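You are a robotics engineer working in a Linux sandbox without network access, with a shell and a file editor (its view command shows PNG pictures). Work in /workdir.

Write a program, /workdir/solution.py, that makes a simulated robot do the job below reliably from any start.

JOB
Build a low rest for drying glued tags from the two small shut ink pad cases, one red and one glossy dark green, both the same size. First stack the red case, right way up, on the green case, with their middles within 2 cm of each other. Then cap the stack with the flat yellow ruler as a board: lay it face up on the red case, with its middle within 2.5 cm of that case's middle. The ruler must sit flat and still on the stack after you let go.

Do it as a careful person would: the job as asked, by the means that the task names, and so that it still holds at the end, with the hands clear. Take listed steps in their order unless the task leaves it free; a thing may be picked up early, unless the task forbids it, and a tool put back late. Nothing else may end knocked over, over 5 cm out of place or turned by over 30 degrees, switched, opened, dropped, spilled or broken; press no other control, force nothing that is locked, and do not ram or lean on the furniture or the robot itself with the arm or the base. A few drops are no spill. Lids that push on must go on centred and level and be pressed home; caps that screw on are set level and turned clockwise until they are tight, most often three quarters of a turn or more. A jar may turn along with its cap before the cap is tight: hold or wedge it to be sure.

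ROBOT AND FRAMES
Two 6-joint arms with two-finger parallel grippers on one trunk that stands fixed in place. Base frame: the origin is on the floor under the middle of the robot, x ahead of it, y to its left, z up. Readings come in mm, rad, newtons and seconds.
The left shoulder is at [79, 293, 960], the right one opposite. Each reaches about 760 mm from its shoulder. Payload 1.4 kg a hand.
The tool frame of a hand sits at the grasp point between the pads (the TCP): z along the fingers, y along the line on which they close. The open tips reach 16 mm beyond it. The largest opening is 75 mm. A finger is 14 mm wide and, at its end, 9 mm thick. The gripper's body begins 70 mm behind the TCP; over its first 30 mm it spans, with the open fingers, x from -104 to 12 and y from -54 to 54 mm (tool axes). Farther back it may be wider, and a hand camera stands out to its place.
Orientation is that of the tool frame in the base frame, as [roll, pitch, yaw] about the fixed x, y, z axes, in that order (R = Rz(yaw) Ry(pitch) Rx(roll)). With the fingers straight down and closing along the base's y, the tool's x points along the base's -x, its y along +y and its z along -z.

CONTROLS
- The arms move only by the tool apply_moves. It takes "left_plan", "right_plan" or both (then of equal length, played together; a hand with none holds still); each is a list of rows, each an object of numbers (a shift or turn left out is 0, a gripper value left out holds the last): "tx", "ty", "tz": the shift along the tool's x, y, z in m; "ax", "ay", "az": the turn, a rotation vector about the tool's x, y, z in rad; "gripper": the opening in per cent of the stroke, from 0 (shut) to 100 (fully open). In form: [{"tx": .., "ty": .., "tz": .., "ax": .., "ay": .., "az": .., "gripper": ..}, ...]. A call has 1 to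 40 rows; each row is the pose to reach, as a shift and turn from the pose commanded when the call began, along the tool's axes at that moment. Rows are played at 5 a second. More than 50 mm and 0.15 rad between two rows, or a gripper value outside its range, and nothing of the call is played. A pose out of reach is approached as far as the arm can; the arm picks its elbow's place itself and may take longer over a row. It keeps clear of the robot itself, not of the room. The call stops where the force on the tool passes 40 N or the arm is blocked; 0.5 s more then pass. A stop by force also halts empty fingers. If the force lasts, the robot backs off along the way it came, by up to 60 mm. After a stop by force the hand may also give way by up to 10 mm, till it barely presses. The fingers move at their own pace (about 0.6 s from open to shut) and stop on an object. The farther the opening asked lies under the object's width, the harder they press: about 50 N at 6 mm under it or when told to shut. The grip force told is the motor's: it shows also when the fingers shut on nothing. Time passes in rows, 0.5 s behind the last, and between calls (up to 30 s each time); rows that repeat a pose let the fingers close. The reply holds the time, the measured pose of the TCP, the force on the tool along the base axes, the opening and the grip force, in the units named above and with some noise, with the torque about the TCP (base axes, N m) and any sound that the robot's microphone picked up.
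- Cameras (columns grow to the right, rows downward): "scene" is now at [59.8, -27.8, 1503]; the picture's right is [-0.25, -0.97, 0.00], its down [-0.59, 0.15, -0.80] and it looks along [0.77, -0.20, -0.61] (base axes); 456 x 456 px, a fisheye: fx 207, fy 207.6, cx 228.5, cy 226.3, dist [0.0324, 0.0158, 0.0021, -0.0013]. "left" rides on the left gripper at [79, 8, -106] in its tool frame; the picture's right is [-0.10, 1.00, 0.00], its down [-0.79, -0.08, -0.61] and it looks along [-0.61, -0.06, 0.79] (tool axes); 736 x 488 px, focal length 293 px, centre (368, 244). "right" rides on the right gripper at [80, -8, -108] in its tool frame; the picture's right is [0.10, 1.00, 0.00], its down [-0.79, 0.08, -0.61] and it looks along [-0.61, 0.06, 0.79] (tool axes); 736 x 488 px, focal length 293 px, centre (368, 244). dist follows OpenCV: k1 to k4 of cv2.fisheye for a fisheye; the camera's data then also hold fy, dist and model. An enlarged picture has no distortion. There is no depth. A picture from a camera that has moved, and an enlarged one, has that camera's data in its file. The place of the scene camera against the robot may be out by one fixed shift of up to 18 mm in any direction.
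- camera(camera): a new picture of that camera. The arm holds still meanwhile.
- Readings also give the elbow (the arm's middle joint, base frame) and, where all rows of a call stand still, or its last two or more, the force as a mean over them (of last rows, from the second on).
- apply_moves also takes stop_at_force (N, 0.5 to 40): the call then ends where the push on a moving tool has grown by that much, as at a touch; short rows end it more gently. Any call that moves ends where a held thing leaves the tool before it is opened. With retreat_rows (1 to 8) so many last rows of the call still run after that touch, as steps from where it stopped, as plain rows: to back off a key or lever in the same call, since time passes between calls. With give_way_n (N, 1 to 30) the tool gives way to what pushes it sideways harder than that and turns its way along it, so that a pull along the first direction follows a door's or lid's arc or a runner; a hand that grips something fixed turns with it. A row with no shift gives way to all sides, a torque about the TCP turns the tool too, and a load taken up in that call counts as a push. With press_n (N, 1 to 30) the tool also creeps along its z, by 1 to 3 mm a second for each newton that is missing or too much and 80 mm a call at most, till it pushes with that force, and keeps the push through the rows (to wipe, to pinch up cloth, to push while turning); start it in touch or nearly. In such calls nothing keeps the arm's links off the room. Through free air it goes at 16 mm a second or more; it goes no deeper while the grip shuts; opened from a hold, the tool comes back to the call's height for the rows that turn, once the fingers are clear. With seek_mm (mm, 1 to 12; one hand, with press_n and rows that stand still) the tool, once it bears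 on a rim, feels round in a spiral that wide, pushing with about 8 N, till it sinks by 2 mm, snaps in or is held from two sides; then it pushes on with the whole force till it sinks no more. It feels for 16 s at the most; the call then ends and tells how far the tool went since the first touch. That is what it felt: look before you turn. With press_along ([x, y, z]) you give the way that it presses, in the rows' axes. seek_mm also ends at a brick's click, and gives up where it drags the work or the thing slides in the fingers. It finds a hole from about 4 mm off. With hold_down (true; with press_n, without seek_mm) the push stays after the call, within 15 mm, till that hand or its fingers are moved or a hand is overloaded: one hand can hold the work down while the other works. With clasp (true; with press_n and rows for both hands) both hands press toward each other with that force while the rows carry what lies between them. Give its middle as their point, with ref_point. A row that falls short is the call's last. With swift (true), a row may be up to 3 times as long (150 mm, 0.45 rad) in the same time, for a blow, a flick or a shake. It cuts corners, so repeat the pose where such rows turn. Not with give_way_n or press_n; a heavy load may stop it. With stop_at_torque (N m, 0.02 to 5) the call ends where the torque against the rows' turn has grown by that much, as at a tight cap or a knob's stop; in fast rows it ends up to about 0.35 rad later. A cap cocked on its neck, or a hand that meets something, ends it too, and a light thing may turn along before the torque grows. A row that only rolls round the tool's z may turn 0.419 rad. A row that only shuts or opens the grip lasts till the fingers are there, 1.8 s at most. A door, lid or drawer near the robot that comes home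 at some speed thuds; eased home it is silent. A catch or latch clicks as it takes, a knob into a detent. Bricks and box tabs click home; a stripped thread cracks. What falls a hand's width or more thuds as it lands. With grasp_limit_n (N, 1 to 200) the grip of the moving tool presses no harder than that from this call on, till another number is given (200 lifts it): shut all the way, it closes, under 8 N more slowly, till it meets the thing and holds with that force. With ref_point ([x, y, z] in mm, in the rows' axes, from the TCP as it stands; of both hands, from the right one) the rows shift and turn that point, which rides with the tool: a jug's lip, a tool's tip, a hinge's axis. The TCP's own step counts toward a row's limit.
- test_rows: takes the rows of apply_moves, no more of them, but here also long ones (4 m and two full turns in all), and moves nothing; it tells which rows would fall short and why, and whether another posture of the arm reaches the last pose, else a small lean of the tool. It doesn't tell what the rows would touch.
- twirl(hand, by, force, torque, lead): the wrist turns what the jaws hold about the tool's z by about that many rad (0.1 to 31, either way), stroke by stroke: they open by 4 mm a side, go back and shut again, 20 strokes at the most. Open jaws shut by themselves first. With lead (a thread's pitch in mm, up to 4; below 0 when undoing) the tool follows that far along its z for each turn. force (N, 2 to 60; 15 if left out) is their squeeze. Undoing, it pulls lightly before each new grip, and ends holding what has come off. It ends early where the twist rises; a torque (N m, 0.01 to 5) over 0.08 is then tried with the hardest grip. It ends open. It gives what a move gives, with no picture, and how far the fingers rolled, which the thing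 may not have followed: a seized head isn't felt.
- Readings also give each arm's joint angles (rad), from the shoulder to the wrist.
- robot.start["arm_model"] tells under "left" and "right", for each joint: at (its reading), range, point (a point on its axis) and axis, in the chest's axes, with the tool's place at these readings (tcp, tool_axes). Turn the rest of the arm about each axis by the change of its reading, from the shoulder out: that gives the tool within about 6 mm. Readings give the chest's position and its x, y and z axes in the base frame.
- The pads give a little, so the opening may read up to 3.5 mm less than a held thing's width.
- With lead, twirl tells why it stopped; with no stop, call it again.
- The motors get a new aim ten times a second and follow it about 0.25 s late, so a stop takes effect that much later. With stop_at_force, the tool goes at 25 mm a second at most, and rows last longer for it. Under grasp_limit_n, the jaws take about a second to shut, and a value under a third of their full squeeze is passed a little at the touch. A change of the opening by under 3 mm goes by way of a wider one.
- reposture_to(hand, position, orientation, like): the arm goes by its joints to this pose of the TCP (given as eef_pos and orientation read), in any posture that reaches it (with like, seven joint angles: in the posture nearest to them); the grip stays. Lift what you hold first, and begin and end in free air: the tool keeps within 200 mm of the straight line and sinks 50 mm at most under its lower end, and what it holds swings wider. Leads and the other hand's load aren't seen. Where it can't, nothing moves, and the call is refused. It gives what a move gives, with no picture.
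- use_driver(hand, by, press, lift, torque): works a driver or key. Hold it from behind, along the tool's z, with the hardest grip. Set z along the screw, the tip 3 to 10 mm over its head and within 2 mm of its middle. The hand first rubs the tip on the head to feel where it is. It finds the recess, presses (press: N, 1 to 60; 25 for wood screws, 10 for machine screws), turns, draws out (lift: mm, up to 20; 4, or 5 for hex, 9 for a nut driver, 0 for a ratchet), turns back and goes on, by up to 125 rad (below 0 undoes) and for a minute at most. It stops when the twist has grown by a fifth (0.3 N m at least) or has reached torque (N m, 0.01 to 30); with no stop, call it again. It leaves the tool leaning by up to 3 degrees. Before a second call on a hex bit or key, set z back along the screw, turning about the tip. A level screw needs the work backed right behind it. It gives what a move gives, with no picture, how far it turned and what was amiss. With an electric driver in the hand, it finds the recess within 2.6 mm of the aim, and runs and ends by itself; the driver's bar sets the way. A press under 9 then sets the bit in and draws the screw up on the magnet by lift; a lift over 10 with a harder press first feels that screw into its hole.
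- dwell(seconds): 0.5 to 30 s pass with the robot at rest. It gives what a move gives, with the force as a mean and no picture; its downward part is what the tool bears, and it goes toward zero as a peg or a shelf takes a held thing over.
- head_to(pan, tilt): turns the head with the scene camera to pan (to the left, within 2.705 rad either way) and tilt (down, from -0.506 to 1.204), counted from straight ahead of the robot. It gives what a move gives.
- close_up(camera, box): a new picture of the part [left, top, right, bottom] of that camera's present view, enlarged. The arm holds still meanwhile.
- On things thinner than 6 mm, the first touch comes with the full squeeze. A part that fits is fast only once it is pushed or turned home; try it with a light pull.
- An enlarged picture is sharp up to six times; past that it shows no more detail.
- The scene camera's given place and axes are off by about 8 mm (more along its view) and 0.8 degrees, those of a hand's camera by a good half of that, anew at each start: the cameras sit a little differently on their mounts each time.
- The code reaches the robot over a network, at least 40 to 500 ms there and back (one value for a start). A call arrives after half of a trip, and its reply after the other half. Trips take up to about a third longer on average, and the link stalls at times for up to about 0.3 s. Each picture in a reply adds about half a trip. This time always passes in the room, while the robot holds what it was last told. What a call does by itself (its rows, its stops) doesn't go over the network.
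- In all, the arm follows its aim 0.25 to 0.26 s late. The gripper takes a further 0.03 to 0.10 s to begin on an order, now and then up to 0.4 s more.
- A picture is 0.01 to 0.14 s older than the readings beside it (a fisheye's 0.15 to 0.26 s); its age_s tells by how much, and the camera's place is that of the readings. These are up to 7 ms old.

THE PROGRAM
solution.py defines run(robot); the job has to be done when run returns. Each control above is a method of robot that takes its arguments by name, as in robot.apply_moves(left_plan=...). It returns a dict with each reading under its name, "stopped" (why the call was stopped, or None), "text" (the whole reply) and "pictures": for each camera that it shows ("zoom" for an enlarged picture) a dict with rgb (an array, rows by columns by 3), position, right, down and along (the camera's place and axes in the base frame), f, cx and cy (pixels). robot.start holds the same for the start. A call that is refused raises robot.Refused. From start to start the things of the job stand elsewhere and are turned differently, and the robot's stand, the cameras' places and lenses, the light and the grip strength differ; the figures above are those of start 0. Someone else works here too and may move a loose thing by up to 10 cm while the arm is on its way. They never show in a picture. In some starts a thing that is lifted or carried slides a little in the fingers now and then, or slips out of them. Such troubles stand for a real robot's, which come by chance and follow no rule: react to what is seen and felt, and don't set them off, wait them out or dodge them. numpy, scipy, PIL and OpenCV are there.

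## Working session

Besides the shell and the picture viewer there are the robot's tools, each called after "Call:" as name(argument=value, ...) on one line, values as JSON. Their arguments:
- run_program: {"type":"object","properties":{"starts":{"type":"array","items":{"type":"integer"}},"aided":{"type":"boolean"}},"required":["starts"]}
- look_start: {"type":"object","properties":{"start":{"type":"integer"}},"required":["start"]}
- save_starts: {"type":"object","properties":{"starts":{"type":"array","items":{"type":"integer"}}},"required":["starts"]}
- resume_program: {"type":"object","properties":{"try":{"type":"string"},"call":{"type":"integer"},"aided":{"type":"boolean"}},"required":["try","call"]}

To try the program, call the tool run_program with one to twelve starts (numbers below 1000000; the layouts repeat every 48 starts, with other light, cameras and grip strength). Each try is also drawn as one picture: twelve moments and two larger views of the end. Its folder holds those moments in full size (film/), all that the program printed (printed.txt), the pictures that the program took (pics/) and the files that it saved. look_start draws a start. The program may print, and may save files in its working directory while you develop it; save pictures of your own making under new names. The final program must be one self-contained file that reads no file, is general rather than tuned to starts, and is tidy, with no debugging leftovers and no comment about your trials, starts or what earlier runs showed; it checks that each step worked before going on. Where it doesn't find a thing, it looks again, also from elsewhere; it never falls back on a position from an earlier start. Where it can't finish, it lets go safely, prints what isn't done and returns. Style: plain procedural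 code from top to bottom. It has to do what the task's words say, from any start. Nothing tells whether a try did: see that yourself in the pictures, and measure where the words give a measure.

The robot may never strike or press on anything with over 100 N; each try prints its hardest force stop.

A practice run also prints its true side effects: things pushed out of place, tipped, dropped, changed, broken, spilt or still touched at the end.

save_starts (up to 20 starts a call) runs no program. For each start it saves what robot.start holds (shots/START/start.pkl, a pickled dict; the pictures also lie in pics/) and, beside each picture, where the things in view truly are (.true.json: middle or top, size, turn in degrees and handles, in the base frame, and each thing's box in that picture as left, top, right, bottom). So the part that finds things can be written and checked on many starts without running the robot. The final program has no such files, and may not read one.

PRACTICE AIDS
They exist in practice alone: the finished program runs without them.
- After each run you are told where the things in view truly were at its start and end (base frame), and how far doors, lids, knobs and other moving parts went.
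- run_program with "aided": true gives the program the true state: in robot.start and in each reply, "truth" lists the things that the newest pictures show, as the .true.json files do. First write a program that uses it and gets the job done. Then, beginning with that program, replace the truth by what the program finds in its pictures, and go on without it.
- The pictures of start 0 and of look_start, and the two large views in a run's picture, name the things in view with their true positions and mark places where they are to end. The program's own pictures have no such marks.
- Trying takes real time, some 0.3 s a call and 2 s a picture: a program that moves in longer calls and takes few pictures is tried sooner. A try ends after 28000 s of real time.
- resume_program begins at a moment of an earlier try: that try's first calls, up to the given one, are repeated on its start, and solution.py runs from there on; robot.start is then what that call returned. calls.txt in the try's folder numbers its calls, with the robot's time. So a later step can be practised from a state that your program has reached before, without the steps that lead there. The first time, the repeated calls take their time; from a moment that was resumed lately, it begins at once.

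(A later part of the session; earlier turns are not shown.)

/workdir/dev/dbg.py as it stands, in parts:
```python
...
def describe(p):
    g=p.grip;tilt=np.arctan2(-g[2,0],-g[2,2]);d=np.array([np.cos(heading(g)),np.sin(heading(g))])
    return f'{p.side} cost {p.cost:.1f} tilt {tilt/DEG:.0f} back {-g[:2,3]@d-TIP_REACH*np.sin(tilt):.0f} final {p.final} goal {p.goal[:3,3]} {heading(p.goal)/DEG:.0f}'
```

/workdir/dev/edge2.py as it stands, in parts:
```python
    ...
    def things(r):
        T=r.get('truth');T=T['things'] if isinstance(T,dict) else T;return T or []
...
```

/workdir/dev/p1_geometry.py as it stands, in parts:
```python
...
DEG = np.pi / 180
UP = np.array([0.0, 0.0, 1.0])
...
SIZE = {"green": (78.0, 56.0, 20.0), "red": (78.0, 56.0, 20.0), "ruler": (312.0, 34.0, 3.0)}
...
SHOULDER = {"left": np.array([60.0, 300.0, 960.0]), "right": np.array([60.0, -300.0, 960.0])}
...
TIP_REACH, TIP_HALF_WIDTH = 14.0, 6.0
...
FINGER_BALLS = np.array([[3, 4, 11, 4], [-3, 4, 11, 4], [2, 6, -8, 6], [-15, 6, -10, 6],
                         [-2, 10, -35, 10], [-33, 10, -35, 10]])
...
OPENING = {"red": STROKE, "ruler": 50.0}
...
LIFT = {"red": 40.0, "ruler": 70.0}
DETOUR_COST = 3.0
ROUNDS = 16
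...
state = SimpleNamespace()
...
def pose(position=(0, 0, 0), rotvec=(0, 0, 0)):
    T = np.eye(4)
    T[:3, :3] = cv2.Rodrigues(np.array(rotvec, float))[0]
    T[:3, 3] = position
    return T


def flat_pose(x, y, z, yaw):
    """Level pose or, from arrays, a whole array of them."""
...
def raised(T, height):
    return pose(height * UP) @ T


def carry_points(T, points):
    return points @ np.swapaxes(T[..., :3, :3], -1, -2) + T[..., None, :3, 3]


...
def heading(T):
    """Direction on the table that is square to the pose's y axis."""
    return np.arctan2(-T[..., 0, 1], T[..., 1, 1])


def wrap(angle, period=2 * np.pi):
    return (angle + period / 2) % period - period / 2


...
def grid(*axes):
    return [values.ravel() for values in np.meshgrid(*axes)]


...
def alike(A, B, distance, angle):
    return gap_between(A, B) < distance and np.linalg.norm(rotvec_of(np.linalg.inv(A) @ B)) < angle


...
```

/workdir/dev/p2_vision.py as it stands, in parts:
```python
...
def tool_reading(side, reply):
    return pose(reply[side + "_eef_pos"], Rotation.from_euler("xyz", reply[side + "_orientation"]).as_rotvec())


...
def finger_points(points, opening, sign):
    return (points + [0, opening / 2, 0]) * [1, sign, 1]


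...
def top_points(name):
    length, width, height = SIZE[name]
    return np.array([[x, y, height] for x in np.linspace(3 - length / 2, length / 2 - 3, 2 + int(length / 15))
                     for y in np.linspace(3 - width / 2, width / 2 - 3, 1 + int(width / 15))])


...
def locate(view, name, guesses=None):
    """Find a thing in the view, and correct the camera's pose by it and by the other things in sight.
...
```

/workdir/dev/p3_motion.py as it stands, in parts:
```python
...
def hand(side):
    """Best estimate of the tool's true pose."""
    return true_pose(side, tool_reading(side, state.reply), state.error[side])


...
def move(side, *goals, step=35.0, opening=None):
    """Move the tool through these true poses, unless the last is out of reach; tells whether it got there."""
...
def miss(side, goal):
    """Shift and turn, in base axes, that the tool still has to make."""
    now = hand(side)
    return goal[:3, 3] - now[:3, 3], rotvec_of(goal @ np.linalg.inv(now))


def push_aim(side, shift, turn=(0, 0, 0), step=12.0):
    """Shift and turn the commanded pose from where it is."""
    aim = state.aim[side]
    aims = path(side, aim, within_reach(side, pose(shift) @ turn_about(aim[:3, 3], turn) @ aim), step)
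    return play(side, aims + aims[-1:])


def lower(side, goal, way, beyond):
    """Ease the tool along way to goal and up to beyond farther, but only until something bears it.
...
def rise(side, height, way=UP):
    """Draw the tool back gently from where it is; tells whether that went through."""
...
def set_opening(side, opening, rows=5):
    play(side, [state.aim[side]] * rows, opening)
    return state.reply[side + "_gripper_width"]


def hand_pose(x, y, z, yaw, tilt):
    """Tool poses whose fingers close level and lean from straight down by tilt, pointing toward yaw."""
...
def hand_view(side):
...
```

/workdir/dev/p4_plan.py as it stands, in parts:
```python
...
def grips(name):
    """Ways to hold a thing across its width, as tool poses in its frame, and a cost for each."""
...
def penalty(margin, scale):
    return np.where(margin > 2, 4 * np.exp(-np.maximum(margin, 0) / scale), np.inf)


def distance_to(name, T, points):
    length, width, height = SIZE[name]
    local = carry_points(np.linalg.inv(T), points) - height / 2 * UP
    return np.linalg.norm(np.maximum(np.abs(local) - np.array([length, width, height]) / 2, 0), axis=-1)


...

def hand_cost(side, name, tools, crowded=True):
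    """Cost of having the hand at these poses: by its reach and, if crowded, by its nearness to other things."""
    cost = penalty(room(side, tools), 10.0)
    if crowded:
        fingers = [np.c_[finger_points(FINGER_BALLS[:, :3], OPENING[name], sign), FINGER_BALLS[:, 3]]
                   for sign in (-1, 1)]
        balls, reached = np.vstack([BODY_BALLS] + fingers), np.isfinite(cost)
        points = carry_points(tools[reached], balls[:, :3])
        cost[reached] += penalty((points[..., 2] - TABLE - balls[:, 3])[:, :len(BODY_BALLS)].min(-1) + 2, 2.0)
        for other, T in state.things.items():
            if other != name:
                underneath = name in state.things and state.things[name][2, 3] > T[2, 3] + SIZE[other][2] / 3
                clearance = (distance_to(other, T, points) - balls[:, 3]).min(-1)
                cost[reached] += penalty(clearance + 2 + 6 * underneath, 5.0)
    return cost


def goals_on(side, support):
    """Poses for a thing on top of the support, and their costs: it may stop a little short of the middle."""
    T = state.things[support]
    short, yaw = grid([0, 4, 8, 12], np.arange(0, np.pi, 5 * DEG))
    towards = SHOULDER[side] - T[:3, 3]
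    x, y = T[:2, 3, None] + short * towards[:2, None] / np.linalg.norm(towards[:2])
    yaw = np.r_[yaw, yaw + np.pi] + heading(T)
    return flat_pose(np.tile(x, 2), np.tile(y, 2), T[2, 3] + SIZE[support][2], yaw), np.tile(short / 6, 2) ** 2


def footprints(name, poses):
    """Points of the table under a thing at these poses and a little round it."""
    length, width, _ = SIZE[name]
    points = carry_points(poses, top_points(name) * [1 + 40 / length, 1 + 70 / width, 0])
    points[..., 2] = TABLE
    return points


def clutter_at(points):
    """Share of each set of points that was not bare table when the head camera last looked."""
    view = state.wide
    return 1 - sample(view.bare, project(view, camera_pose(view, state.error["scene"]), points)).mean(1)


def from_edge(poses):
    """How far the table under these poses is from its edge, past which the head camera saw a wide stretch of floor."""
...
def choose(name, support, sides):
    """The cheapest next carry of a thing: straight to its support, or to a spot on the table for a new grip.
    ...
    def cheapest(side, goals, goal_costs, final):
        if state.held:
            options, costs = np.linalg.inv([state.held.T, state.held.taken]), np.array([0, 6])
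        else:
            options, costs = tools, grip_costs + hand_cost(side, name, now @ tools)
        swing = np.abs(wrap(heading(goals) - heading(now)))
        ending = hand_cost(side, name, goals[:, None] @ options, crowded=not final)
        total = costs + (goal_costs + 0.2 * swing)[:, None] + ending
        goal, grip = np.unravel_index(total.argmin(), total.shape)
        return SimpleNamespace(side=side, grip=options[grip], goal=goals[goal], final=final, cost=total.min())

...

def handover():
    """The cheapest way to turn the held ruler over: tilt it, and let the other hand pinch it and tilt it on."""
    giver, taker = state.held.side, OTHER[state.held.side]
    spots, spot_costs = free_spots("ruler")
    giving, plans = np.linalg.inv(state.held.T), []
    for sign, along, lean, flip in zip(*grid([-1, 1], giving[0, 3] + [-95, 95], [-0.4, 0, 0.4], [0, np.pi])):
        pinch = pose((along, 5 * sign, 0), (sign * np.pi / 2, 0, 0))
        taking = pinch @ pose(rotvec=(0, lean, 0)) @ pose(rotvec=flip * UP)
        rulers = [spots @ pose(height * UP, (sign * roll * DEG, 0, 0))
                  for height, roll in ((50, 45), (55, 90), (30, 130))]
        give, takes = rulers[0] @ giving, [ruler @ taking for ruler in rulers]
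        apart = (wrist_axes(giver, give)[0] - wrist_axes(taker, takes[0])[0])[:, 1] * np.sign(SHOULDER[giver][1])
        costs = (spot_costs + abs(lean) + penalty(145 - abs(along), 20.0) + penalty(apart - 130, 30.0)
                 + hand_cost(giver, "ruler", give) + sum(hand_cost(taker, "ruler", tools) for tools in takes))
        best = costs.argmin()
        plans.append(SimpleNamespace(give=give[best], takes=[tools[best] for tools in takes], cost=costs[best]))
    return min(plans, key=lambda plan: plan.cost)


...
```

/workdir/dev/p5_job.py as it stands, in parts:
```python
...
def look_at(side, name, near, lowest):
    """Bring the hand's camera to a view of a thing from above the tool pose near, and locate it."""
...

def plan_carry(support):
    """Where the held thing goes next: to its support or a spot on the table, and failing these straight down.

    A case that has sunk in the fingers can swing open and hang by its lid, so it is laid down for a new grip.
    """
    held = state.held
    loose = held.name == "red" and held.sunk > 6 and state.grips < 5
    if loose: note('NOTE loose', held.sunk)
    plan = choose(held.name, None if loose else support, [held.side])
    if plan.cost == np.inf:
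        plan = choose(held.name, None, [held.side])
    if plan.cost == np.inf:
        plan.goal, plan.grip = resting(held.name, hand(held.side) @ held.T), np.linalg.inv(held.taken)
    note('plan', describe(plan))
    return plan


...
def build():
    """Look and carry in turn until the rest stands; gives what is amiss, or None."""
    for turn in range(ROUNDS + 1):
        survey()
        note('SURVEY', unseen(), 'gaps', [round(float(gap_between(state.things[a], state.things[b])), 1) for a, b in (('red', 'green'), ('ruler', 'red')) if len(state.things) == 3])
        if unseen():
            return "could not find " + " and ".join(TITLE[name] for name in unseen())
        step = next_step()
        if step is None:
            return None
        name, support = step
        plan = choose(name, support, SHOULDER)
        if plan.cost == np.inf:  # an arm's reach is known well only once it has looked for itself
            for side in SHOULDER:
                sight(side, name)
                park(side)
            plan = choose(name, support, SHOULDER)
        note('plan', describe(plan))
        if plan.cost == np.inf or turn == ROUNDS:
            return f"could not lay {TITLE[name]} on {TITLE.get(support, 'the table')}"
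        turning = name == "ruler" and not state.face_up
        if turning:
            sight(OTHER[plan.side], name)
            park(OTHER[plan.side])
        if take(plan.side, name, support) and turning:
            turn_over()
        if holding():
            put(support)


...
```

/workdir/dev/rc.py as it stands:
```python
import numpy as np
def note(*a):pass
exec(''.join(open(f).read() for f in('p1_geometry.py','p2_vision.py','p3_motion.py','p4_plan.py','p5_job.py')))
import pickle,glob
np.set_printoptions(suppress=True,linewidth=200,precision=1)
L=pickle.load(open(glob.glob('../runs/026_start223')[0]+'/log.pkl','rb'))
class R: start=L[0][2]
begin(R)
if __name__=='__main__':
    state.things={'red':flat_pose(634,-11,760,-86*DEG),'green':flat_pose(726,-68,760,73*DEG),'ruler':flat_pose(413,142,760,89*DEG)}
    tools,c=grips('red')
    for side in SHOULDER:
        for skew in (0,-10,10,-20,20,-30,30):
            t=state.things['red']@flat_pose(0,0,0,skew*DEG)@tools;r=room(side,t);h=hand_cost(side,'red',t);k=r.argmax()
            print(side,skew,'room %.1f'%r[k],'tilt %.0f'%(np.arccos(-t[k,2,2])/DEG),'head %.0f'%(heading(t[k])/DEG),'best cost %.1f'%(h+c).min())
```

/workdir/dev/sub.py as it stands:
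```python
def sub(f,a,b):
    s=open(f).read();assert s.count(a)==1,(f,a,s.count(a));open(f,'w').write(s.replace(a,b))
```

```bash
cd /workdir/dev; mkdir -p bak27; cp p1_geometry.py p2_vision.py p3_motion.py p4_plan.py p5_job.py bak27/; cp ../solution.py bak27/solution.py
cat > /tmp/ed.py <<'E'
from sub import sub
sub('p4_plan.py','''def hand_cost(side, name, tools, crowded=True):''','''def hand_cost(side, name, tools, crowded=True, opening=None):''')
sub('p4_plan.py','''        fingers = [np.c_[finger_points(FINGER_BALLS[:, :3], OPENING[name], sign), FINGER_BALLS[:, 3]]''','''        fingers = [np.c_[finger_points(FINGER_BALLS[:, :3], opening or OPENING[name], sign), FINGER_BALLS[:, 3]]''')
sub('p4_plan.py','''def handover():''','''def fingertips_on(side, name):
    """The best tool pose for pressing on a thing's top with the fingertips, and its cost."""
    T, (length, width, height) = state.things[name], SIZE[name]
    x, y, swing, tilt = grid(np.linspace(-1, 1, 7) * (length / 2 - 14), np.linspace(-1, 1, 5) * (width / 2 - 12),
                             DEG * np.array([-20, 0, 20]), DEG * np.arange(0, 56, 5))
    out = T[:3, 3] - SHOULDER[side]
    tips = carry_points(T, np.c_[x, y, height + TIP_HALF_WIDTH * np.sin(tilt)])
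    tools = hand_pose(*tips.T, np.arctan2(out[1], out[0]) + swing, tilt) @ pose((0, 0, -TIP_REACH))
    costs = hand_cost(side, name, tools, opening=SLIDE_OPENING) + np.hypot(x, y) / 15 + np.abs(swing) + tilt
    return tools[costs.argmin()], costs.min()


def way_out(side, name, tool):
    """The best shift by which to slide a thing under this tool pose to where it can be gripped, and its cost."""
    T, (tools, grip_costs) = state.things[name], grips(name)
    far, way = grid([50, 80, 110, 140], np.arange(0, 2 * np.pi, 15 * DEG))
    shifts = [flat_pose(share * far * np.cos(way), share * far * np.sin(way), 0, 0) for share in (0.25, 0.5, 0.75, 1)]
    ends = shifts[-1] @ T
    costs = far / 60 + 5 * clutter_at(footprints(name, ends)) + penalty(from_edge(ends) - 50, 20.0)
    costs += np.minimum(*((grip_costs + hand_cost(arm, name, ends[:, None] @ tools)).min(1) for arm in SHOULDER))
    for shift in shifts:
        costs += hand_cost(side, name, shift @ tool, opening=SLIDE_OPENING) / len(shifts)
        for other in set(state.things) - {name}:
            underside = carry_points(shift @ T, top_points(name) * [1, 1, 0])
            costs += penalty(distance_to(other, state.things[other], underside).min(1), 10.0)
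    return shifts[-1][costs.argmin(), :3, 3], costs.min()


def handover():''')
sub('p1_geometry.py','''DETOUR_COST''','''SLIDE_OPENING = 12.0
DETOUR_COST''')
sub('p5_job.py','''def plan_carry(support):''','''def slide(name):
    """Slide a thing that no hand can grip to a better place, with the fingertips on its top; tells whether it tried."""
    side = min(SHOULDER, key=lambda arm: fingertips_on(arm, name)[1])
    tool, cost = fingertips_on(side, name)
    if cost == np.inf or not look_at(side, name, tool, 60):
        return cost < np.inf
    tool, cost = fingertips_on(side, name)
    shift, onward = way_out(side, name, tool)
    note('NOTE slide', side, cost, onward, tool[:3, 3], np.arccos(-tool[2, 2]) / DEG, shift)
    if cost + onward == np.inf:
        return False
    before = state.things[name]
    if not (move(side, raised(tool, 45), raised(tool, 22), step=20.0) and locate(hand_view(side), name, [before])
            and alike(before, state.things[name], 14, 6 * DEG)):
        return True
    tool = state.things[name] @ np.linalg.inv(before) @ tool
    set_opening(side, SLIDE_OPENING)
    if lower(side, tool, -UP, 10.0) and abs(miss(side, tool)[0][2]) < 8:
        start, count = hand(side), int(np.linalg.norm(shift) / 10)
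        for share in np.arange(1, count + 1) / count:
            left = miss(side, pose(share * shift) @ start)[0]
            lag = (tool_reading(side, state.reply) - state.aim[side])[2, 3]
            note('  drag', left, 'lag', lag, state.reply[side + '_contact_force'])
            if not push_aim(side, shift / count, step=5.0):
                break
    rise(side, 50)
    set_opening(side, OPENING[name])
    locate(hand_view(side), name)
    return True


def plan_carry(support):''')
sub('p5_job.py','''        if plan.cost == np.inf or turn == ROUNDS:
''','''        if turn < ROUNDS and choose(name, None, SHOULDER).cost == np.inf and slide(name):
            continue
        if plan.cost == np.inf or turn == ROUNDS:
''')
E
PYTHONPATH=. python /tmp/ed.py; cat > rc2.py <<'E'
from rc import *
import time
state.things={'red':flat_pose(634,-11,760,-86*DEG),'green':flat_pose(726,-68,760,73*DEG),'ruler':flat_pose(413,142,760,89*DEG)}
for y in (0,100,200):
  for x in range(640,801,20):
    row=[]
    state.things={}
    for yaw in range(0,180,15):
        state.things['red']=flat_pose(x,y,760,yaw*DEG)
        row.append('%4.1f'%min(fingertips_on(s,'red')[1] for s in SHOULDER))
    print(y,x,*row)
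E
python rc2.py; cat mk.sh; ./mk.sh p4_plan.py p5_job.py dbg.py
```

```text
0 640  0.9  0.9  0.9  0.9  0.9  0.9  0.9  0.9  0.9  0.9  0.9  0.9
0 660  1.0  1.0  1.0  1.0  1.0  1.0  1.0  1.0  1.0  1.0  1.0  1.0
0 680  1.1  1.1  1.1  1.1  1.1  1.1  1.1  1.1  1.1  1.1  1.1  1.1
0 700  2.1  2.0  2.0  2.0  2.0  2.0  2.0  2.0  2.0  2.0  2.0  2.0
0 720  3.2  3.2  3.2  3.2  3.2  3.2  3.3  3.2  3.2  3.2  3.2  3.2
0 740  5.3  5.2  5.7  5.3  5.2  5.6  inf  5.6  5.2  5.3  5.7  5.2
0 760  inf  inf  inf  inf  inf  inf  inf  inf  inf  inf  inf  inf
0 780  inf  inf  inf  inf  inf  inf  inf  inf  inf  inf  inf  inf
0 800  inf  inf  inf  inf  inf  inf  inf  inf  inf  inf  inf  inf
100 640  0.7  0.7  0.7  0.7  0.7  0.7  0.7  0.7  0.7  0.7  0.7  0.7
100 660  0.8  0.8  0.8  0.8  0.8  0.8  0.8  0.8  0.8  0.8  0.8  0.8
100 680  0.9  0.9  0.9  0.9  0.9  0.9  0.9  0.9  0.9  0.9  0.9  0.9
100 700  1.0  1.0  1.0  1.0  1.0  1.0  1.0  1.0  1.0  1.0  1.0  1.0
100 720  1.2  1.2  1.2  1.2  1.2  1.2  1.2  1.2  1.2  1.2  1.2  1.2
100 740  2.1  2.2  2.2  2.2  2.1  2.1  2.1  2.2  2.2  2.2  2.1  2.1
100 760  3.4  3.4  3.4  3.5  3.8  3.9  3.8  3.5  3.4  3.4  3.4  3.4
100 780  inf  inf  inf  inf  inf  inf  inf  inf  inf  inf  inf  inf
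100 800  inf  inf  inf  inf  inf  inf  inf  inf  inf  inf  inf  inf
200 640  0.6  0.6  0.6  0.6  0.6  0.6  0.6  0.6  0.6  0.6  0.6  0.6
200 660  0.7  0.7  0.7  0.7  0.7  0.7  0.7  0.7  0.7  0.7  0.7  0.7
200 680  0.8  0.8  0.8  0.8  0.8  0.8  0.8  0.8  0.8  0.8  0.8  0.8
200 700  0.9  0.9  0.9  0.9  0.9  0.9  0.9  0.9  0.9  0.9  0.9  0.9
200 720  1.0  1.0  1.0  1.0  1.0  1.0  1.0  1.0  1.0  1.0  1.0  1.0
200 740  1.1  1.1  1.1  1.1  1.1  1.1  1.1  1.1  1.1  1.1  1.1  1.1
200 760  2.0  2.1  2.1  2.1  2.1  2.0  2.0  2.1  2.1  2.1  2.1  2.0
200 780  3.3  3.3  3.4  3.4  3.5  3.7  3.7  3.5  3.4  3.4  3.3  3.3
200 800  inf  inf  6.1  inf  inf  inf  inf  inf  inf  6.1  inf  inf
#!/bin/bash
cd /workdir/dev; cat p1_geometry.py p2_vision.py p3_motion.py "$@" > ../solution.py
```

Call:
run_program(starts=[36], aided=true)

```text
start 36: the program ran to its end; ended at 698 s after 303 calls; force stops 0; side effects: ink tipped; picture: runs/028_start36/film.png
truly, at the start (base frame, mm): ink pad middle [634.0, -11.0, 768.0], turned -86.0 degrees; ink pad middle [726.0, -68.0, 768.0], turned 73.0 degrees; ruler middle [413.0, 142.0, 761.0], turned 89.0 degrees; card scrap middle [410.0, 361.0, 760.0], turned -31.0 degrees; black card strip middle [529.0, 282.0, 760.0]; patterned paper strip middle [601.0, 245.0, 761.0]; gift tag middle [300.0, 470.0, 760.0], turned 53.0 degrees; red ink pad lid middle [632.0, -11.0, 778.0], turned to -0.0 degrees (shut 0.0, open 150.0); white chenille tie middle [628.0, 383.0, 763.0]; corner rounder lever middle [516.0, 510.0, 809.0], turned to -0.0 degrees (shut 0.0, open 16.0); corner rounder middle [505.0, 499.0, 783.0], turned -45.0 degrees; white chenille tie middle [654.0, 393.0, 777.0]; journal card middle [385.0, 541.0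, 760.0], turned -49.0 degrees; finished flipbook cover middle [668.0, 394.0, 772.0], turned to -0.0 degrees (shut 0.0, open 160.0); finished flipbook middle [677.0, 388.0, 768.0], turned -45.0 degrees; finished flipbook flap middle [694.0, 382.0, 770.0], turned to -0.0 degrees (shut -8.0, open 150.0)
truly, at the end (base frame, mm): ink pad middle [601.0, -13.0, 788.0], turned -86.0 degrees; ink pad middle [726.0, -68.0, 768.0], turned 73.0 degrees; ruler middle [413.0, 142.0, 761.0], turned 89.0 degrees; gift tag middle [300.0, 470.0, 760.0], turned 53.0 degrees; gift tag middle [240.0, 523.0, 760.0], turned 40.0 degrees; journal card middle [385.0, 541.0, 760.0], turned -49.0 degrees; journal card middle [321.0, 612.0, 760.0], turned -40.0 degrees; card scrap middle [410.0, 361.0, 760.0], turned -31.0 degrees; gift tag middle [191.0, 587.0, 760.0], turned 57.0 degrees; corner rounder lever middle [516.0, 510.0, 809.0], turned to -0.0 degrees (shut 0.0, open 16.0); journal card middle [247.0, 672.0, 760.0], turned -52.0 degrees; corner rounder middle [505.0, 499.0, 783.0], turned -45.0 degrees; rubber stamp middle [466.0, 630.0, 773.0], turned -41.0 degrees; rubber stamp middle [413.0, 683.0, 773.0], turned -50.0 degrees; pencil middle [364.0, 810.0, 764.0], turned 47.0 degrees; finished flipbook cover middle [668.0, 394.0, 772.0], turned to -0.0 degrees (shut 0.0, open 160.0)
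truly, parts that move: red ink pad lid turns from 0 (shut) to 150 (open) degrees: -0 at the start, -0 to -0 on the way, -0 at the end; corner rounder lever turns from 0 (shut) to 16 (open) degrees: -0 at the start, -0 to -0 on the way, -0 at the end; finished flipbook cover turns from 0 (shut) to 160 (open) degrees: -0 at the start, -0 to -0 on the way, -0 at the end; finished flipbook flap turns from -8 (shut) to 150 (open) degrees: -0 at the start, -0 to -0 on the way, -0 at the end; green ink pad lid turns from 0 (shut) to 150 (open) degrees: -0 at the start, -0 to -0 on the way, -0 at the end; punch pliers handle turns from 0 (shut) to 19 (open) degrees: -0 at the start, -0 to -0 on the way, -0 at the end; closure flap turns from 0 (shut) to 178 (open) degrees: 163 at the start, 163 to 163 on the way, 163 at the end; corner rounder punch slides from 0 (shut) to 7 (open) mm: -0 at the start, -0 to -0 on the way, -0 at the end
The cases are not stacked and the ruler is not in place: could not lay the red case on the green case.
```

```bash
cd /workdir; grep -v '^\S* face' runs/028_start36/notes.txt | sed -n 1,75p | cut -c1-210
```

```text
[6] look scene ruler True [418.6 142.9 760. ] 88   err [ 0.1 -0.2  0.2] [  0.5  -4.6 -14.6] 0.1s
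[7] look scene red True [642.6 -18.  760. ] 93   err [ 0.5  0.2 -0.2] [ -0.7  -3.6 -16.8] 0.4s
[8] look scene green True [735.5 -76.1 760. ] 72   err [ 0.6  0.2 -0.2] [ -0.9  -1.  -18.8] 0.6s
[8] SURVEY [] gaps [109.0, 276.3]
[10]    truth ink p [634.0, -11.0, 768.0] -86.0 0 | ink p [726.0, -68.0, 768.0] 73.0 0 | ruler [413.0, 142.0, 761.0] 89.0 0
[10] look left red True [642.8 -17.1 760. ] 93 moved [1.  0.4] 0.1  err [-0.2 -0.1 -2.3  2.8] [  6.  -10.6   0.5] 0.8s
[13]    truth ink p [634.0, -11.0, 768.0] -86.0 0 | ink p [726.0, -68.0, 768.0] 73.0 0 | ruler [413.0, 142.0, 761.0] 89.0 0
[13] look right red True [642.7 -17.4 760. ] 93 moved [-0.3  0.1] 0.0  err [-0.3 -1.5 -0.5  2.9] [  1.  -10.5  -2.5] 0.8s
[14] plan left cost inf tilt -20 back -13 final True goal [735.6 -75.4 780. ] 72
[16]    truth ink p [634.0, -11.0, 768.0] -86.0 0 | ink p [726.0, -68.0, 768.0] 73.0 0 | ruler [413.0, 142.0, 761.0] 89.0 0
[16] look right red True [641.8 -17.4 760. ] 93 moved [0.1 0.9] 0.3  err [-0.6 -1.  -0.2  2.4] [ 1.8 -6.  -1.5] 0.7s
[16] NOTE slide right 0.89 2.14 [632.2 -22.1 793.6] 50.00 [-106.3   28.5    0. ]
[18]    truth ink p [634.0, -11.0, 768.0] -86.0 0 | ink p [726.0, -68.0, 768.0] 73.0 0 | ruler [413.0, 142.0, 761.0] 89.0 0
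[18] look right red True [641.4 -17.5 760. ] 93 moved [-0.   0.4] -0.1  err [-0.7 -0.8 -0.2  2.4] [ 2.8 -5.4 -1.3] 0.8s
[20]   lower [ -2.2   0.7 -27.2] lag 8.53 [0.1 0.5 0. ] [2.0, 1.3, 1.2]
[21]   lower [ -1.1  -0.9 -25.2] lag 9.53 [0.1 0.2 0.1] [-1.6, -1.5, 1.1]
[22]   lower [ -0.6  -0.6 -23.5] lag 10.83 [0.1 0.2 0.1] [1.1, -0.2, 2.1]
[23]   lower [  0.4  -0.1 -19.3] lag 9.63 [0.1 0.  0.1] [0.7, 0.1, 1.4]
[24]   lower [  1.3   0.7 -14.6] lag 8.03 [-0.  -0.5 -0.1] [-3.9, -3.3, 1.2]
[25]   lower [  0.1   0.1 -12.7] lag 9.03 [-0.1 -0.  -0.1] [0.5, 0.1, 2.4]
[26]   lower [ -0.2   0.2 -10.6] lag 9.93 [-0.  -0.  -0.1] [-1.0, -0.8, 2.4]
[27]   lower [-0.5 -0.4 -7.4] lag 9.73 [-0.1  0.1 -0.1] [0.4, 0.4, 2.1]
[28]   lower [ 0.2  0.  -4.2] lag 9.53 [-0.1  0.1 -0.1] [-0.2, 0.5, 1.5]
[29]   lower [-0.1 -0.2 -2.5] lag 10.83 [-0.1  0.1 -0.1] [-2.0, -1.7, 2.3]
[30]   lower [-2.5 -1.2 -2.3] lag 13.63 [0.1 0.5 0.1] [-6.0, -2.7, 1.9]
[31]   lower [-2.3 -1.5 -2.2] lag 16.53 [0.1 0.5 0.1] [-0.9, -0.3, 2.6]
[32]   lower [-3.7 -1.8 -1.9] lag 19.23 [0.1 1.2 0. ] [-0.5, -1.5, 2.7]
[32]   drag [-9.7  2.6  0. ] lag 19.23 [-0.5, -1.5, 2.7]
[33]   drag [-16.2   0.8  -0.2] lag 19.33 [6.0, 2.5, 0.8]
[34]   drag [-17.4   0.2  -0.1] lag 19.23 [5.5, 2.3, 1.1]
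[35]   drag [-15.7  -0.4   0.1] lag 19.13 [3.0, 0.1, 1.6]
[36]   drag [-15.8  -0.3   0.1] lag 19.13 [5.2, 2.1, 0.9]
[37]   drag [-15.5   2.3   2.5] lag 16.73 [3.9, 2.0, 0.7]
[38]   drag [-6.   5.2 18.9] lag 0.43 [4.1, 1.5, -1.7]
[39]   drag [-7.1  6.1 18.8] lag 0.53 [4.7, 2.7, -1.1]
[40]   drag [-7.   5.4 18.9] lag 0.43 [4.4, 2.5, -2.4]
[41]   drag [-8.2  5.9 19. ] lag 0.43 [5.8, 2.5, -1.6]
[42]   drag [-7.1  6.1 18.9] lag 0.53 [4.4, 3.1, -1.5]
[46]   rise [  3.6  -0.8 -15.6] [ 0.1 -0.4 -0.1]
[49]    truth ink p [601.0, -13.0, 788.0] -86.0 90 | ink p [726.0, -68.0, 768.0] 73.0 0 | ruler [413.0, 142.0, 761.0] 89.0 0
[49] look right red True [625.3 -20.1 760. ] 91 moved [-1.8 16.2] -2.6  err [-0.9 -0.3 -0.9  2.1] [ 5.2 -4.4 -2.7] 0.9s
[54] look scene ruler True [421.4 139.2 760. ] 89 moved [-3.5 -2.9] 0.1  err [0.7 0.3 0. ] [ -3.2   1.  -17.4] 0.3s
[55] look scene green True [730.5 -76.  760. ] 71 moved [ 0.7 -8.4] 0.5  err [0.7 0.3 0.2] [ -3.5   3.1 -17.3] 0.3s
[55] SURVEY [] gaps [123.4, 254.4]
[57]    truth ink p [601.0, -13.0, 788.0] -86.0 90 | ink p [726.0, -68.0, 768.0] 73.0 0 | ruler [413.0, 142.0, 761.0] 89.0 0
[57] look left red True [623.7 -18.5 760. ] 92 moved [-1.2 -1.7] 0.1  err [-0.2  0.2 -2.4  2.9] [  4.9 -10.1   1.5] 1.6s
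[60]    truth ink p [601.0, -13.0, 788.0] -86.0 90 | ink p [726.0, -68.0, 768.0] 73.0 0 | ruler [413.0, 142.0, 761.0] 89.0 0
[60] look right red True [619.9 -16.6 760. ] 108 moved [2.  3.7] 16.0  err [-0.9 -0.8 -0.4  2.4] [ 3.3 -4.  -0.2] 1.0s
[61] plan left cost 7.7 tilt 50 back 4 final False goal [ 540. -120.  760.] 165
[64]    truth ink p [601.0, -13.0, 788.0] -86.0 90 | ink p [726.0, -68.0, 768.0] 73.0 0 | ruler [413.0, 142.0, 761.0] 89.0 0
[64] look left red False    err [-0.2  0.2 -2.4  2.9] [  4.9 -10.1   1.5] 0.7s
[66]    truth ink p [601.0, -13.0, 788.0] -86.0 90 | ink p [726.0, -68.0, 768.0] 73.0 0 | ruler [413.0, 142.0, 761.0] 89.0 0
[66] look left red False    err [-0.2  0.2 -2.4  2.9] [  4.9 -10.1   1.5] 0.7s
[71] look scene ruler True [420.7 139.8 760. ] 88 moved [0.6 1.3] -0.5  err [0.7 0.2 0.2] [ -2.7   1.9 -17. ] 0.5s
[72] look scene green True [732.8 -76.  760. ] 72 moved [-0.2  3.7] -0.2  err [0.8 0.2 0.2] [ -1.9   3.4 -16.7] 0.3s
[72] SURVEY [] gaps [123.6, 257.0]
[74]    truth ink p [601.0, -13.0, 788.0] -86.0 90 | ink p [726.0, -68.0, 768.0] 73.0 0 | ruler [413.0, 142.0, 761.0] 89.0 0
[74] look left red True [624.1 -19.1 760. ] 92 moved [-1.7 -0.1] -0.4  err [-0.1 -0.  -2.6  2.6] [ 5.2 -9.5  8.4] 1.3s
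[77]    truth ink p [601.0, -13.0, 788.0] -86.0 90 | ink p [726.0, -68.0, 768.0] 73.0 0 | ruler [413.0, 142.0, 761.0] 89.0 0
[77] look right red True [618.6 -15.8 760. ] 109 moved [3.6 5.4] 16.8  err [-0.9 -0.9 -0.3  2.5] [ 1.5 -3.3 -0.1] 1.4s
[78] plan left cost 7.8 tilt 50 back 4 final False goal [ 540. -120.  760.] 165
[81]    truth ink p [601.0, -13.0, 788.0] -86.0 90 | ink p [726.0, -68.0, 768.0] 73.0 0 | ruler [413.0, 142.0, 761.0] 89.0 0
[81] look left red False    err [-0.1 -0.  -2.6  2.6] [ 5.2 -9.5  8.4] 0.4s
[83]    truth ink p [601.0, -13.0, 788.0] -86.0 90 | ink p [726.0, -68.0, 768.0] 73.0 0 | ruler [413.0, 142.0, 761.0] 89.0 0
[83] look left red False    err [-0.1 -0.  -2.6  2.6] [ 5.2 -9.5  8.4] 0.4s
[88] look scene ruler True [421.3 139.4 760. ] 88 moved [-0.4  0.2] -0.3  err [0.8 0.1 0.2] [ -1.1   3.7 -15.8] 0.3s
[89] look scene green True [734.6 -75.8 760. ] 72 moved [0.1 1.8] -0.1  err [1.  0.1 0.1] [ -0.8   4.6 -16.1] 0.3s
[89] SURVEY [] gaps [143.1, 241.0]
[89] plan left cost 10.6 tilt 50 back 18 final False goal [ 540. -120.  760.] 165
[92]    truth ink p [601.0, -13.0, 788.0] -86.0 90 | ink p [726.0, -68.0, 768.0] 73.0 0 | ruler [413.0, 142.0, 761.0] 89.0 0
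[92] look left red False    err [-0.1 -0.  -2.6  2.6] [ 5.2 -9.5  8.4] 0.5s
[94]    truth ink p [601.0, -13.0, 788.0] -86.0 90 | ink p [726.0, -68.0, 768.0] 73.0 0 | ruler [413.0, 142.0, 761.0] 89.0 0
[94] look left red False    err [-0.1 -0.  -2.6  2.6] [ 5.2 -9.5  8.4] 0.4s
[100] look scene ruler True [421.  139.2 760. ] 89 moved [-0.2  0.3] 0.1  err [0.9 0.1 0.1] [ -0.8   4.9 -16.8] 0.5s
[101] look scene green True [734.  -75.8 760. ] 72 moved [-0.2  0.6] 0.0  err [1.  0.1 0.1] [ -0.5   5.8 -17.1] 0.4s
```

View /workdir/runs/028_start36/film.png

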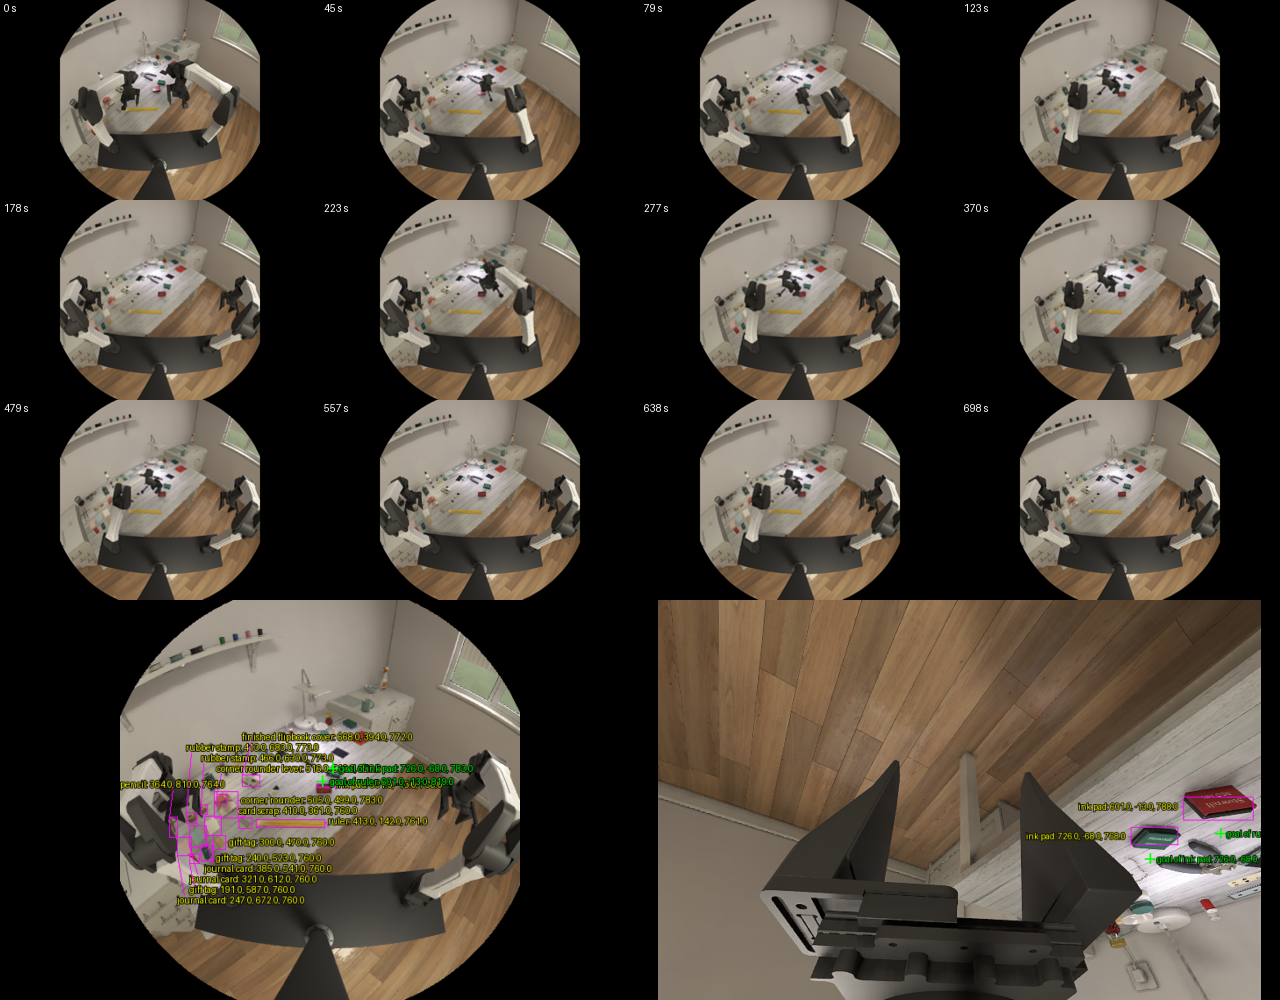

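```bash
cd /workdir/dev; mkdir -p bak28; cp p1_geometry.py p4_plan.py p5_job.py bak28/; cp bak27/p*.py .
cat > /tmp/ed.py <<'E'
from sub import sub
sub('p4_plan.py','''def goals_on(side, support):''','''def approaches(side, name, tools):
    """For each of these grips, the tool pose with which to come down on the thing where it lies, and its cost.

    Where the wrist can't stand square to a case it comes a little askew, and the pads turn the case as they shut.
    """
    skews = DEG * np.array([0, -6, 6, -10, 10, -14, 14, -18, 18] if name == "red" else [0])[:, None]
    skewed = flat_pose(0, 0, 0, skews) @ tools
    skewed[..., 3] = tools[..., 3]
    overlap = SIZE[name][0] / 2 + 10 - np.abs(tools[:, 0, 3]) - SIZE[name][1] / 2 * np.tan(np.abs(skews))
    costs = hand_cost(side, name, state.things[name] @ skewed)
    costs += np.where(skews == 0, 0, 3 + (skews / (9 * DEG)) ** 2 + penalty(overlap - 8, 5.0))
    return skewed[costs.argmin(0), np.arange(len(tools))], costs.min(0)


def goals_on(side, support):''')
sub('p4_plan.py','''            options, costs = np.linalg.inv([state.held.T, state.held.taken]), np.array([0, 6])
        else:
            options, costs = tools, grip_costs + hand_cost(side, name, now @ tools)
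        swing = np.abs(wrap(heading(goals) - heading(now)))
        ending = hand_cost(side, name, goals[:, None] @ options, crowded=not final)
''','''            options = holds = np.linalg.inv([state.held.T, state.held.taken])
            costs = np.array([0, 6])
        else:
            options, costs = approaches(side, name, tools)
            holds, costs = tools, costs + grip_costs
        swing = np.abs(wrap(heading(goals) - heading(now)))
        ending = hand_cost(side, name, goals[:, None] @ holds, crowded=not final)
''')
sub('dbg.py','''back {-g[:2,3]@d-TIP_REACH*np.sin(tilt):.0f} final''','''back {-g[:2,3]@d-TIP_REACH*np.sin(tilt):.0f} skew {wrap(heading(g),np.pi)/DEG:.0f} final''')
sub('dbg.py','''tilt=np.arctan2(-g[2,0],-g[2,2])''','''tilt=np.arctan2(-g[2,0],-g[2,2])''')
E
PYTHONPATH=. python /tmp/ed.py; cat > rc2.py <<'E'
from rc import *
import time
state.things={}
tools,c=grips('red')
for y in (0,100):
  for x in range(580,741,20):
    row=[]
    for yaw in range(0,180,10):
        state.things['red']=flat_pose(x,y,760,yaw*DEG)
        b=[]
        for s in SHOULDER:
            o,k=approaches(s,'red',tools);k=k+c;b.append((k.min(),abs(wrap(heading(o[k.argmin()]),np.pi))/DEG))
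        row.append('%2.0f/%-2.0f'%min(b) if min(b)[0]<np.inf else ' --  ')
    print(y,x,*row)
E
python rc2.py; ./mk.sh p4_plan.py p5_job.py dbg.py
```

```text
0 580  0/0   0/0   0/0   0/0   0/0   0/0   0/0   1/0   1/0   2/0   1/0   1/0   0/0   0/0   0/0   0/0   0/0   0/0 
0 600  1/0   0/0   0/0   0/0   0/0   0/0   1/0   1/0   2/0   6/10  2/0   1/0   1/0   0/0   0/0   0/0   0/0   0/0 
0 620  1/0   1/0   1/0   1/0   1/0   1/0   1/0   1/0   4/0   8/14  4/0   1/0   1/0   1/0   1/0   1/0   1/0   1/0 
0 640  1/0   1/0   1/0   1/0   1/0   1/0   1/0   3/0   8/10  --    8/10  3/0   1/0   1/0   1/0   1/0   1/0   1/0 
0 660  2/0   1/0   1/0   1/0   1/0   1/0   2/0   6/0  12/18  --   12/18  6/0   2/0   1/0   1/0   1/0   1/0   1/0 
0 680  3/0   2/0   2/0   2/0   2/0   3/0   5/0  12/18  --    --    --   12/18  5/0   3/0   2/0   2/0   2/0   2/0 
0 700  5/0   3/0   3/0   3/0   3/0   5/0   --    --    --    --    --    --    --    5/0   3/0   3/0   3/0   3/0 
0 720  --    6/0   5/0   5/0   --    --    --    --    --    --    --    --    --    --    --    5/0   5/0   6/0 
0 740  --    --    --    --    --    --    --    --    --    --    --    --    --    --    --    --    --    --  
100 580  0/0   0/0   0/0   0/0   1/0   1/0   1/0   1/0   3/0   1/0   0/0   0/0   0/0   0/0   0/0   0/0   0/0   0/0 
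100 600  0/0   0/0   0/0   0/0   1/0   1/0   2/0   2/0   8/10  4/0   1/0   0/0   0/0   0/0   0/0   0/0   0/0   0/0 
100 620  0/0   0/0   0/0   1/0   2/0   2/0   3/0   5/0  10/18  6/10  2/0   1/0   1/0   0/0   0/0   0/0   0/0   0/0 
100 640  0/0   1/0   1/0   1/0   3/0   3/0   5/0  14/18  --    9/18  6/6   1/0   1/0   1/0   0/0   0/0   0/0   0/0 
100 660  1/0   1/0   1/0   2/0   4/0   6/0   --    --    --    --    8/14  3/0   1/0   1/0   1/0   1/0   1/0   1/0 
100 680  1/0   1/0   2/0   5/0  10/14  --    --    --    --    --   12/18  7/10  2/0   1/0   1/0   1/0   1/0   1/0 
100 700  1/0   2/0   3/0   9/14  --    --    --    --    --    --    --   11/18  5/0   2/0   1/0   1/0   1/0   1/0 
100 720  2/0   3/0   9/10  --    --    --    --    --    --    --    --    --   12/18  5/0   3/0   2/0   2/0   2/0 
100 740  4/0   6/0   --    --    --    --    --    --    --    --    --    --    --    --    5/0   3/0   3/0   3/0 
```

Call:
run_program(starts=[36,84], aided=true)

```text
start 36: the program ran to its end; ended at 237 s after 162 calls; force stops 0; side effects: none; picture: runs/029_start36/film.png
truly, at the start (base frame, mm): ink pad middle [634.0, -11.0, 768.0], turned -86.0 degrees; ink pad middle [726.0, -68.0, 768.0], turned 73.0 degrees; ruler middle [413.0, 142.0, 761.0], turned 89.0 degrees; card scrap middle [410.0, 361.0, 760.0], turned -31.0 degrees; black card strip middle [529.0, 282.0, 760.0]; patterned paper strip middle [601.0, 245.0, 761.0]; gift tag middle [300.0, 470.0, 760.0], turned 53.0 degrees; red ink pad lid middle [632.0, -11.0, 778.0], turned to -0.0 degrees (shut 0.0, open 150.0); white chenille tie middle [628.0, 383.0, 763.0]; corner rounder lever middle [516.0, 510.0, 809.0], turned to -0.0 degrees (shut 0.0, open 16.0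); corner rounder middle [505.0, 499.0, 783.0], turned -45.0 degrees; white chenille tie middle [654.0, 393.0, 777.0]; journal card middle [385.0, 541.0, 760.0], turned -49.0 degrees; finished flipbook cover middle [668.0, 394.0, 772.0], turned to -0.0 degrees (shut 0.0, open 160.0); finished flipbook middle [677.0, 388.0, 768.0], turned -45.0 degrees; finished flipbook flap middle [694.0, 382.0, 770.0], turned to -0.0 degrees (shut -8.0, open 150.0)
truly, at the end (base frame, mm): ink pad middle [730.0, -66.0, 788.0], turned -161.0 degrees; ink pad middle [726.0, -68.0, 768.0], turned 73.0 degrees; ruler middle [742.0, -65.0, 801.0], turned 20.0 degrees; gift tag middle [300.0, 470.0, 760.0], turned 53.0 degrees; gift tag middle [240.0, 523.0, 760.0], turned 40.0 degrees; journal card middle [385.0, 541.0, 760.0], turned -49.0 degrees; card scrap middle [410.0, 361.0, 760.0], turned -31.0 degrees; journal card middle [321.0, 612.0, 760.0], turned -40.0 degrees; gift tag middle [191.0, 587.0, 760.0], turned 57.0 degrees; corner rounder lever middle [516.0, 510.0, 809.0], turned to -0.0 degrees (shut 0.0, open 16.0); journal card middle [247.0, 672.0, 760.0], turned -52.0 degrees; corner rounder middle [505.0, 499.0, 783.0], turned -45.0 degrees; rubber stamp middle [466.0, 630.0, 773.0], turned -41.0 degrees; rubber stamp middle [413.0, 683.0, 773.0], turned -50.0 degrees; pencil middle [364.0, 810.0, 764.0], turned 47.0 degrees
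truly, parts that move: red ink pad lid turns from 0 (shut) to 150 (open) degrees: -0 at the start, -0 to -0 on the way, -0 at the end; corner rounder lever turns from 0 (shut) to 16 (open) degrees: -0 at the start, -0 to -0 on the way, -0 at the end; finished flipbook cover turns from 0 (shut) to 160 (open) degrees: -0 at the start, -0 to -0 on the way, -0 at the end; finished flipbook flap turns from -8 (shut) to 150 (open) degrees: -0 at the start, -0 to -0 on the way, -0 at the end; green ink pad lid turns from 0 (shut) to 150 (open) degrees: -0 at the start, -0 to -0 on the way, -0 at the end; punch pliers handle turns from 0 (shut) to 19 (open) degrees: -0 at the start, -0 to -0 on the way, -0 at the end; closure flap turns from 0 (shut) to 178 (open) degrees: 163 at the start, 163 to 163 on the way, 163 at the end; black flipbook cover turns from 0 (shut) to 178 (open) degrees: -0 at the start, -0 to -0 on the way, -0 at the end
The red case lies on the green one, and the ruler on top.

start 84: the program ran to its end; ended at 220 s after 170 calls; force stops 0; side effects: none; picture: runs/029_start84/film.png
truly, at the start (base frame, mm): ink pad middle [634.0, -11.0, 768.0], turned -86.0 degrees; ink pad middle [726.0, -68.0, 768.0], turned 73.0 degrees; ruler middle [413.0, 142.0, 761.0], turned 89.0 degrees; red ink pad lid middle [632.0, -11.0, 778.0], turned to -0.0 degrees (shut 0.0, open 150.0); card scrap middle [410.0, 361.0, 760.0], turned -31.0 degrees; black card strip middle [529.0, 282.0, 760.0]; green ink pad lid middle [728.0, -69.0, 778.0], turned to -0.0 degrees (shut 0.0, open 150.0)
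truly, at the end (base frame, mm): ink pad middle [732.0, -65.0, 788.0], turned -161.0 degrees; ink pad middle [726.0, -68.0, 768.0], turned 73.0 degrees; ruler middle [738.0, -68.0, 801.0], turned 19.0 degrees; gift tag middle [300.0, 470.0, 760.0], turned 53.0 degrees; gift tag middle [240.0, 523.0, 760.0], turned 40.0 degrees; journal card middle [385.0, 541.0, 760.0], turned -49.0 degrees; card scrap middle [410.0, 361.0, 760.0], turned -31.0 degrees; journal card middle [321.0, 612.0, 760.0], turned -40.0 degrees; corner rounder lever middle [516.0, 510.0, 809.0], turned to -0.0 degrees (shut 0.0, open 16.0); gift tag middle [191.0, 587.0, 760.0], turned 57.0 degrees; corner rounder middle [505.0, 499.0, 783.0], turned -45.0 degrees; rubber stamp middle [466.0, 630.0, 773.0], turned -41.0 degrees; journal card middle [247.0, 672.0, 760.0], turned -52.0 degrees; rubber stamp middle [413.0, 683.0, 773.0], turned -50.0 degrees; pencil middle [364.0, 810.0, 764.0], turned 47.0 degrees; finished flipbook cover middle [668.0, 394.0, 772.0], turned to -0.0 degrees (shut 0.0, open 160.0)
truly, parts that move: red ink pad lid turns from 0 (shut) to 150 (open) degrees: -0 at the start, -0 to 0.2 on the way, -0 at the end; green ink pad lid turns from 0 (shut) to 150 (open) degrees: -0 at the start, -0 to -0 on the way, -0 at the end; corner rounder lever turns from 0 (shut) to 16 (open) degrees: -0 at the start, -0 to -0 on the way, -0 at the end; embosser lever turns from 0 (shut) to 28 (open) degrees: -0 at the start, -0 to -0 on the way, -0 at the end; corner rounder punch slides from 0 (shut) to 7 (open) mm: -0 at the start, -0 to -0 on the way, -0 at the end; punch pliers handle turns from 0 (shut) to 19 (open) degrees: -0 at the start, -0 to -0 on the way, -0 at the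 end; closure flap turns from 0 (shut) to 178 (open) degrees: 163 at the start, 163 to 163 on the way, 163 at the end; finished flipbook flap turns from -8 (shut) to 150 (open) degrees: -0 at the start, -0 to -0 on the way, -0 at the end
The red case lies on the green one, and the ruler on top.
```

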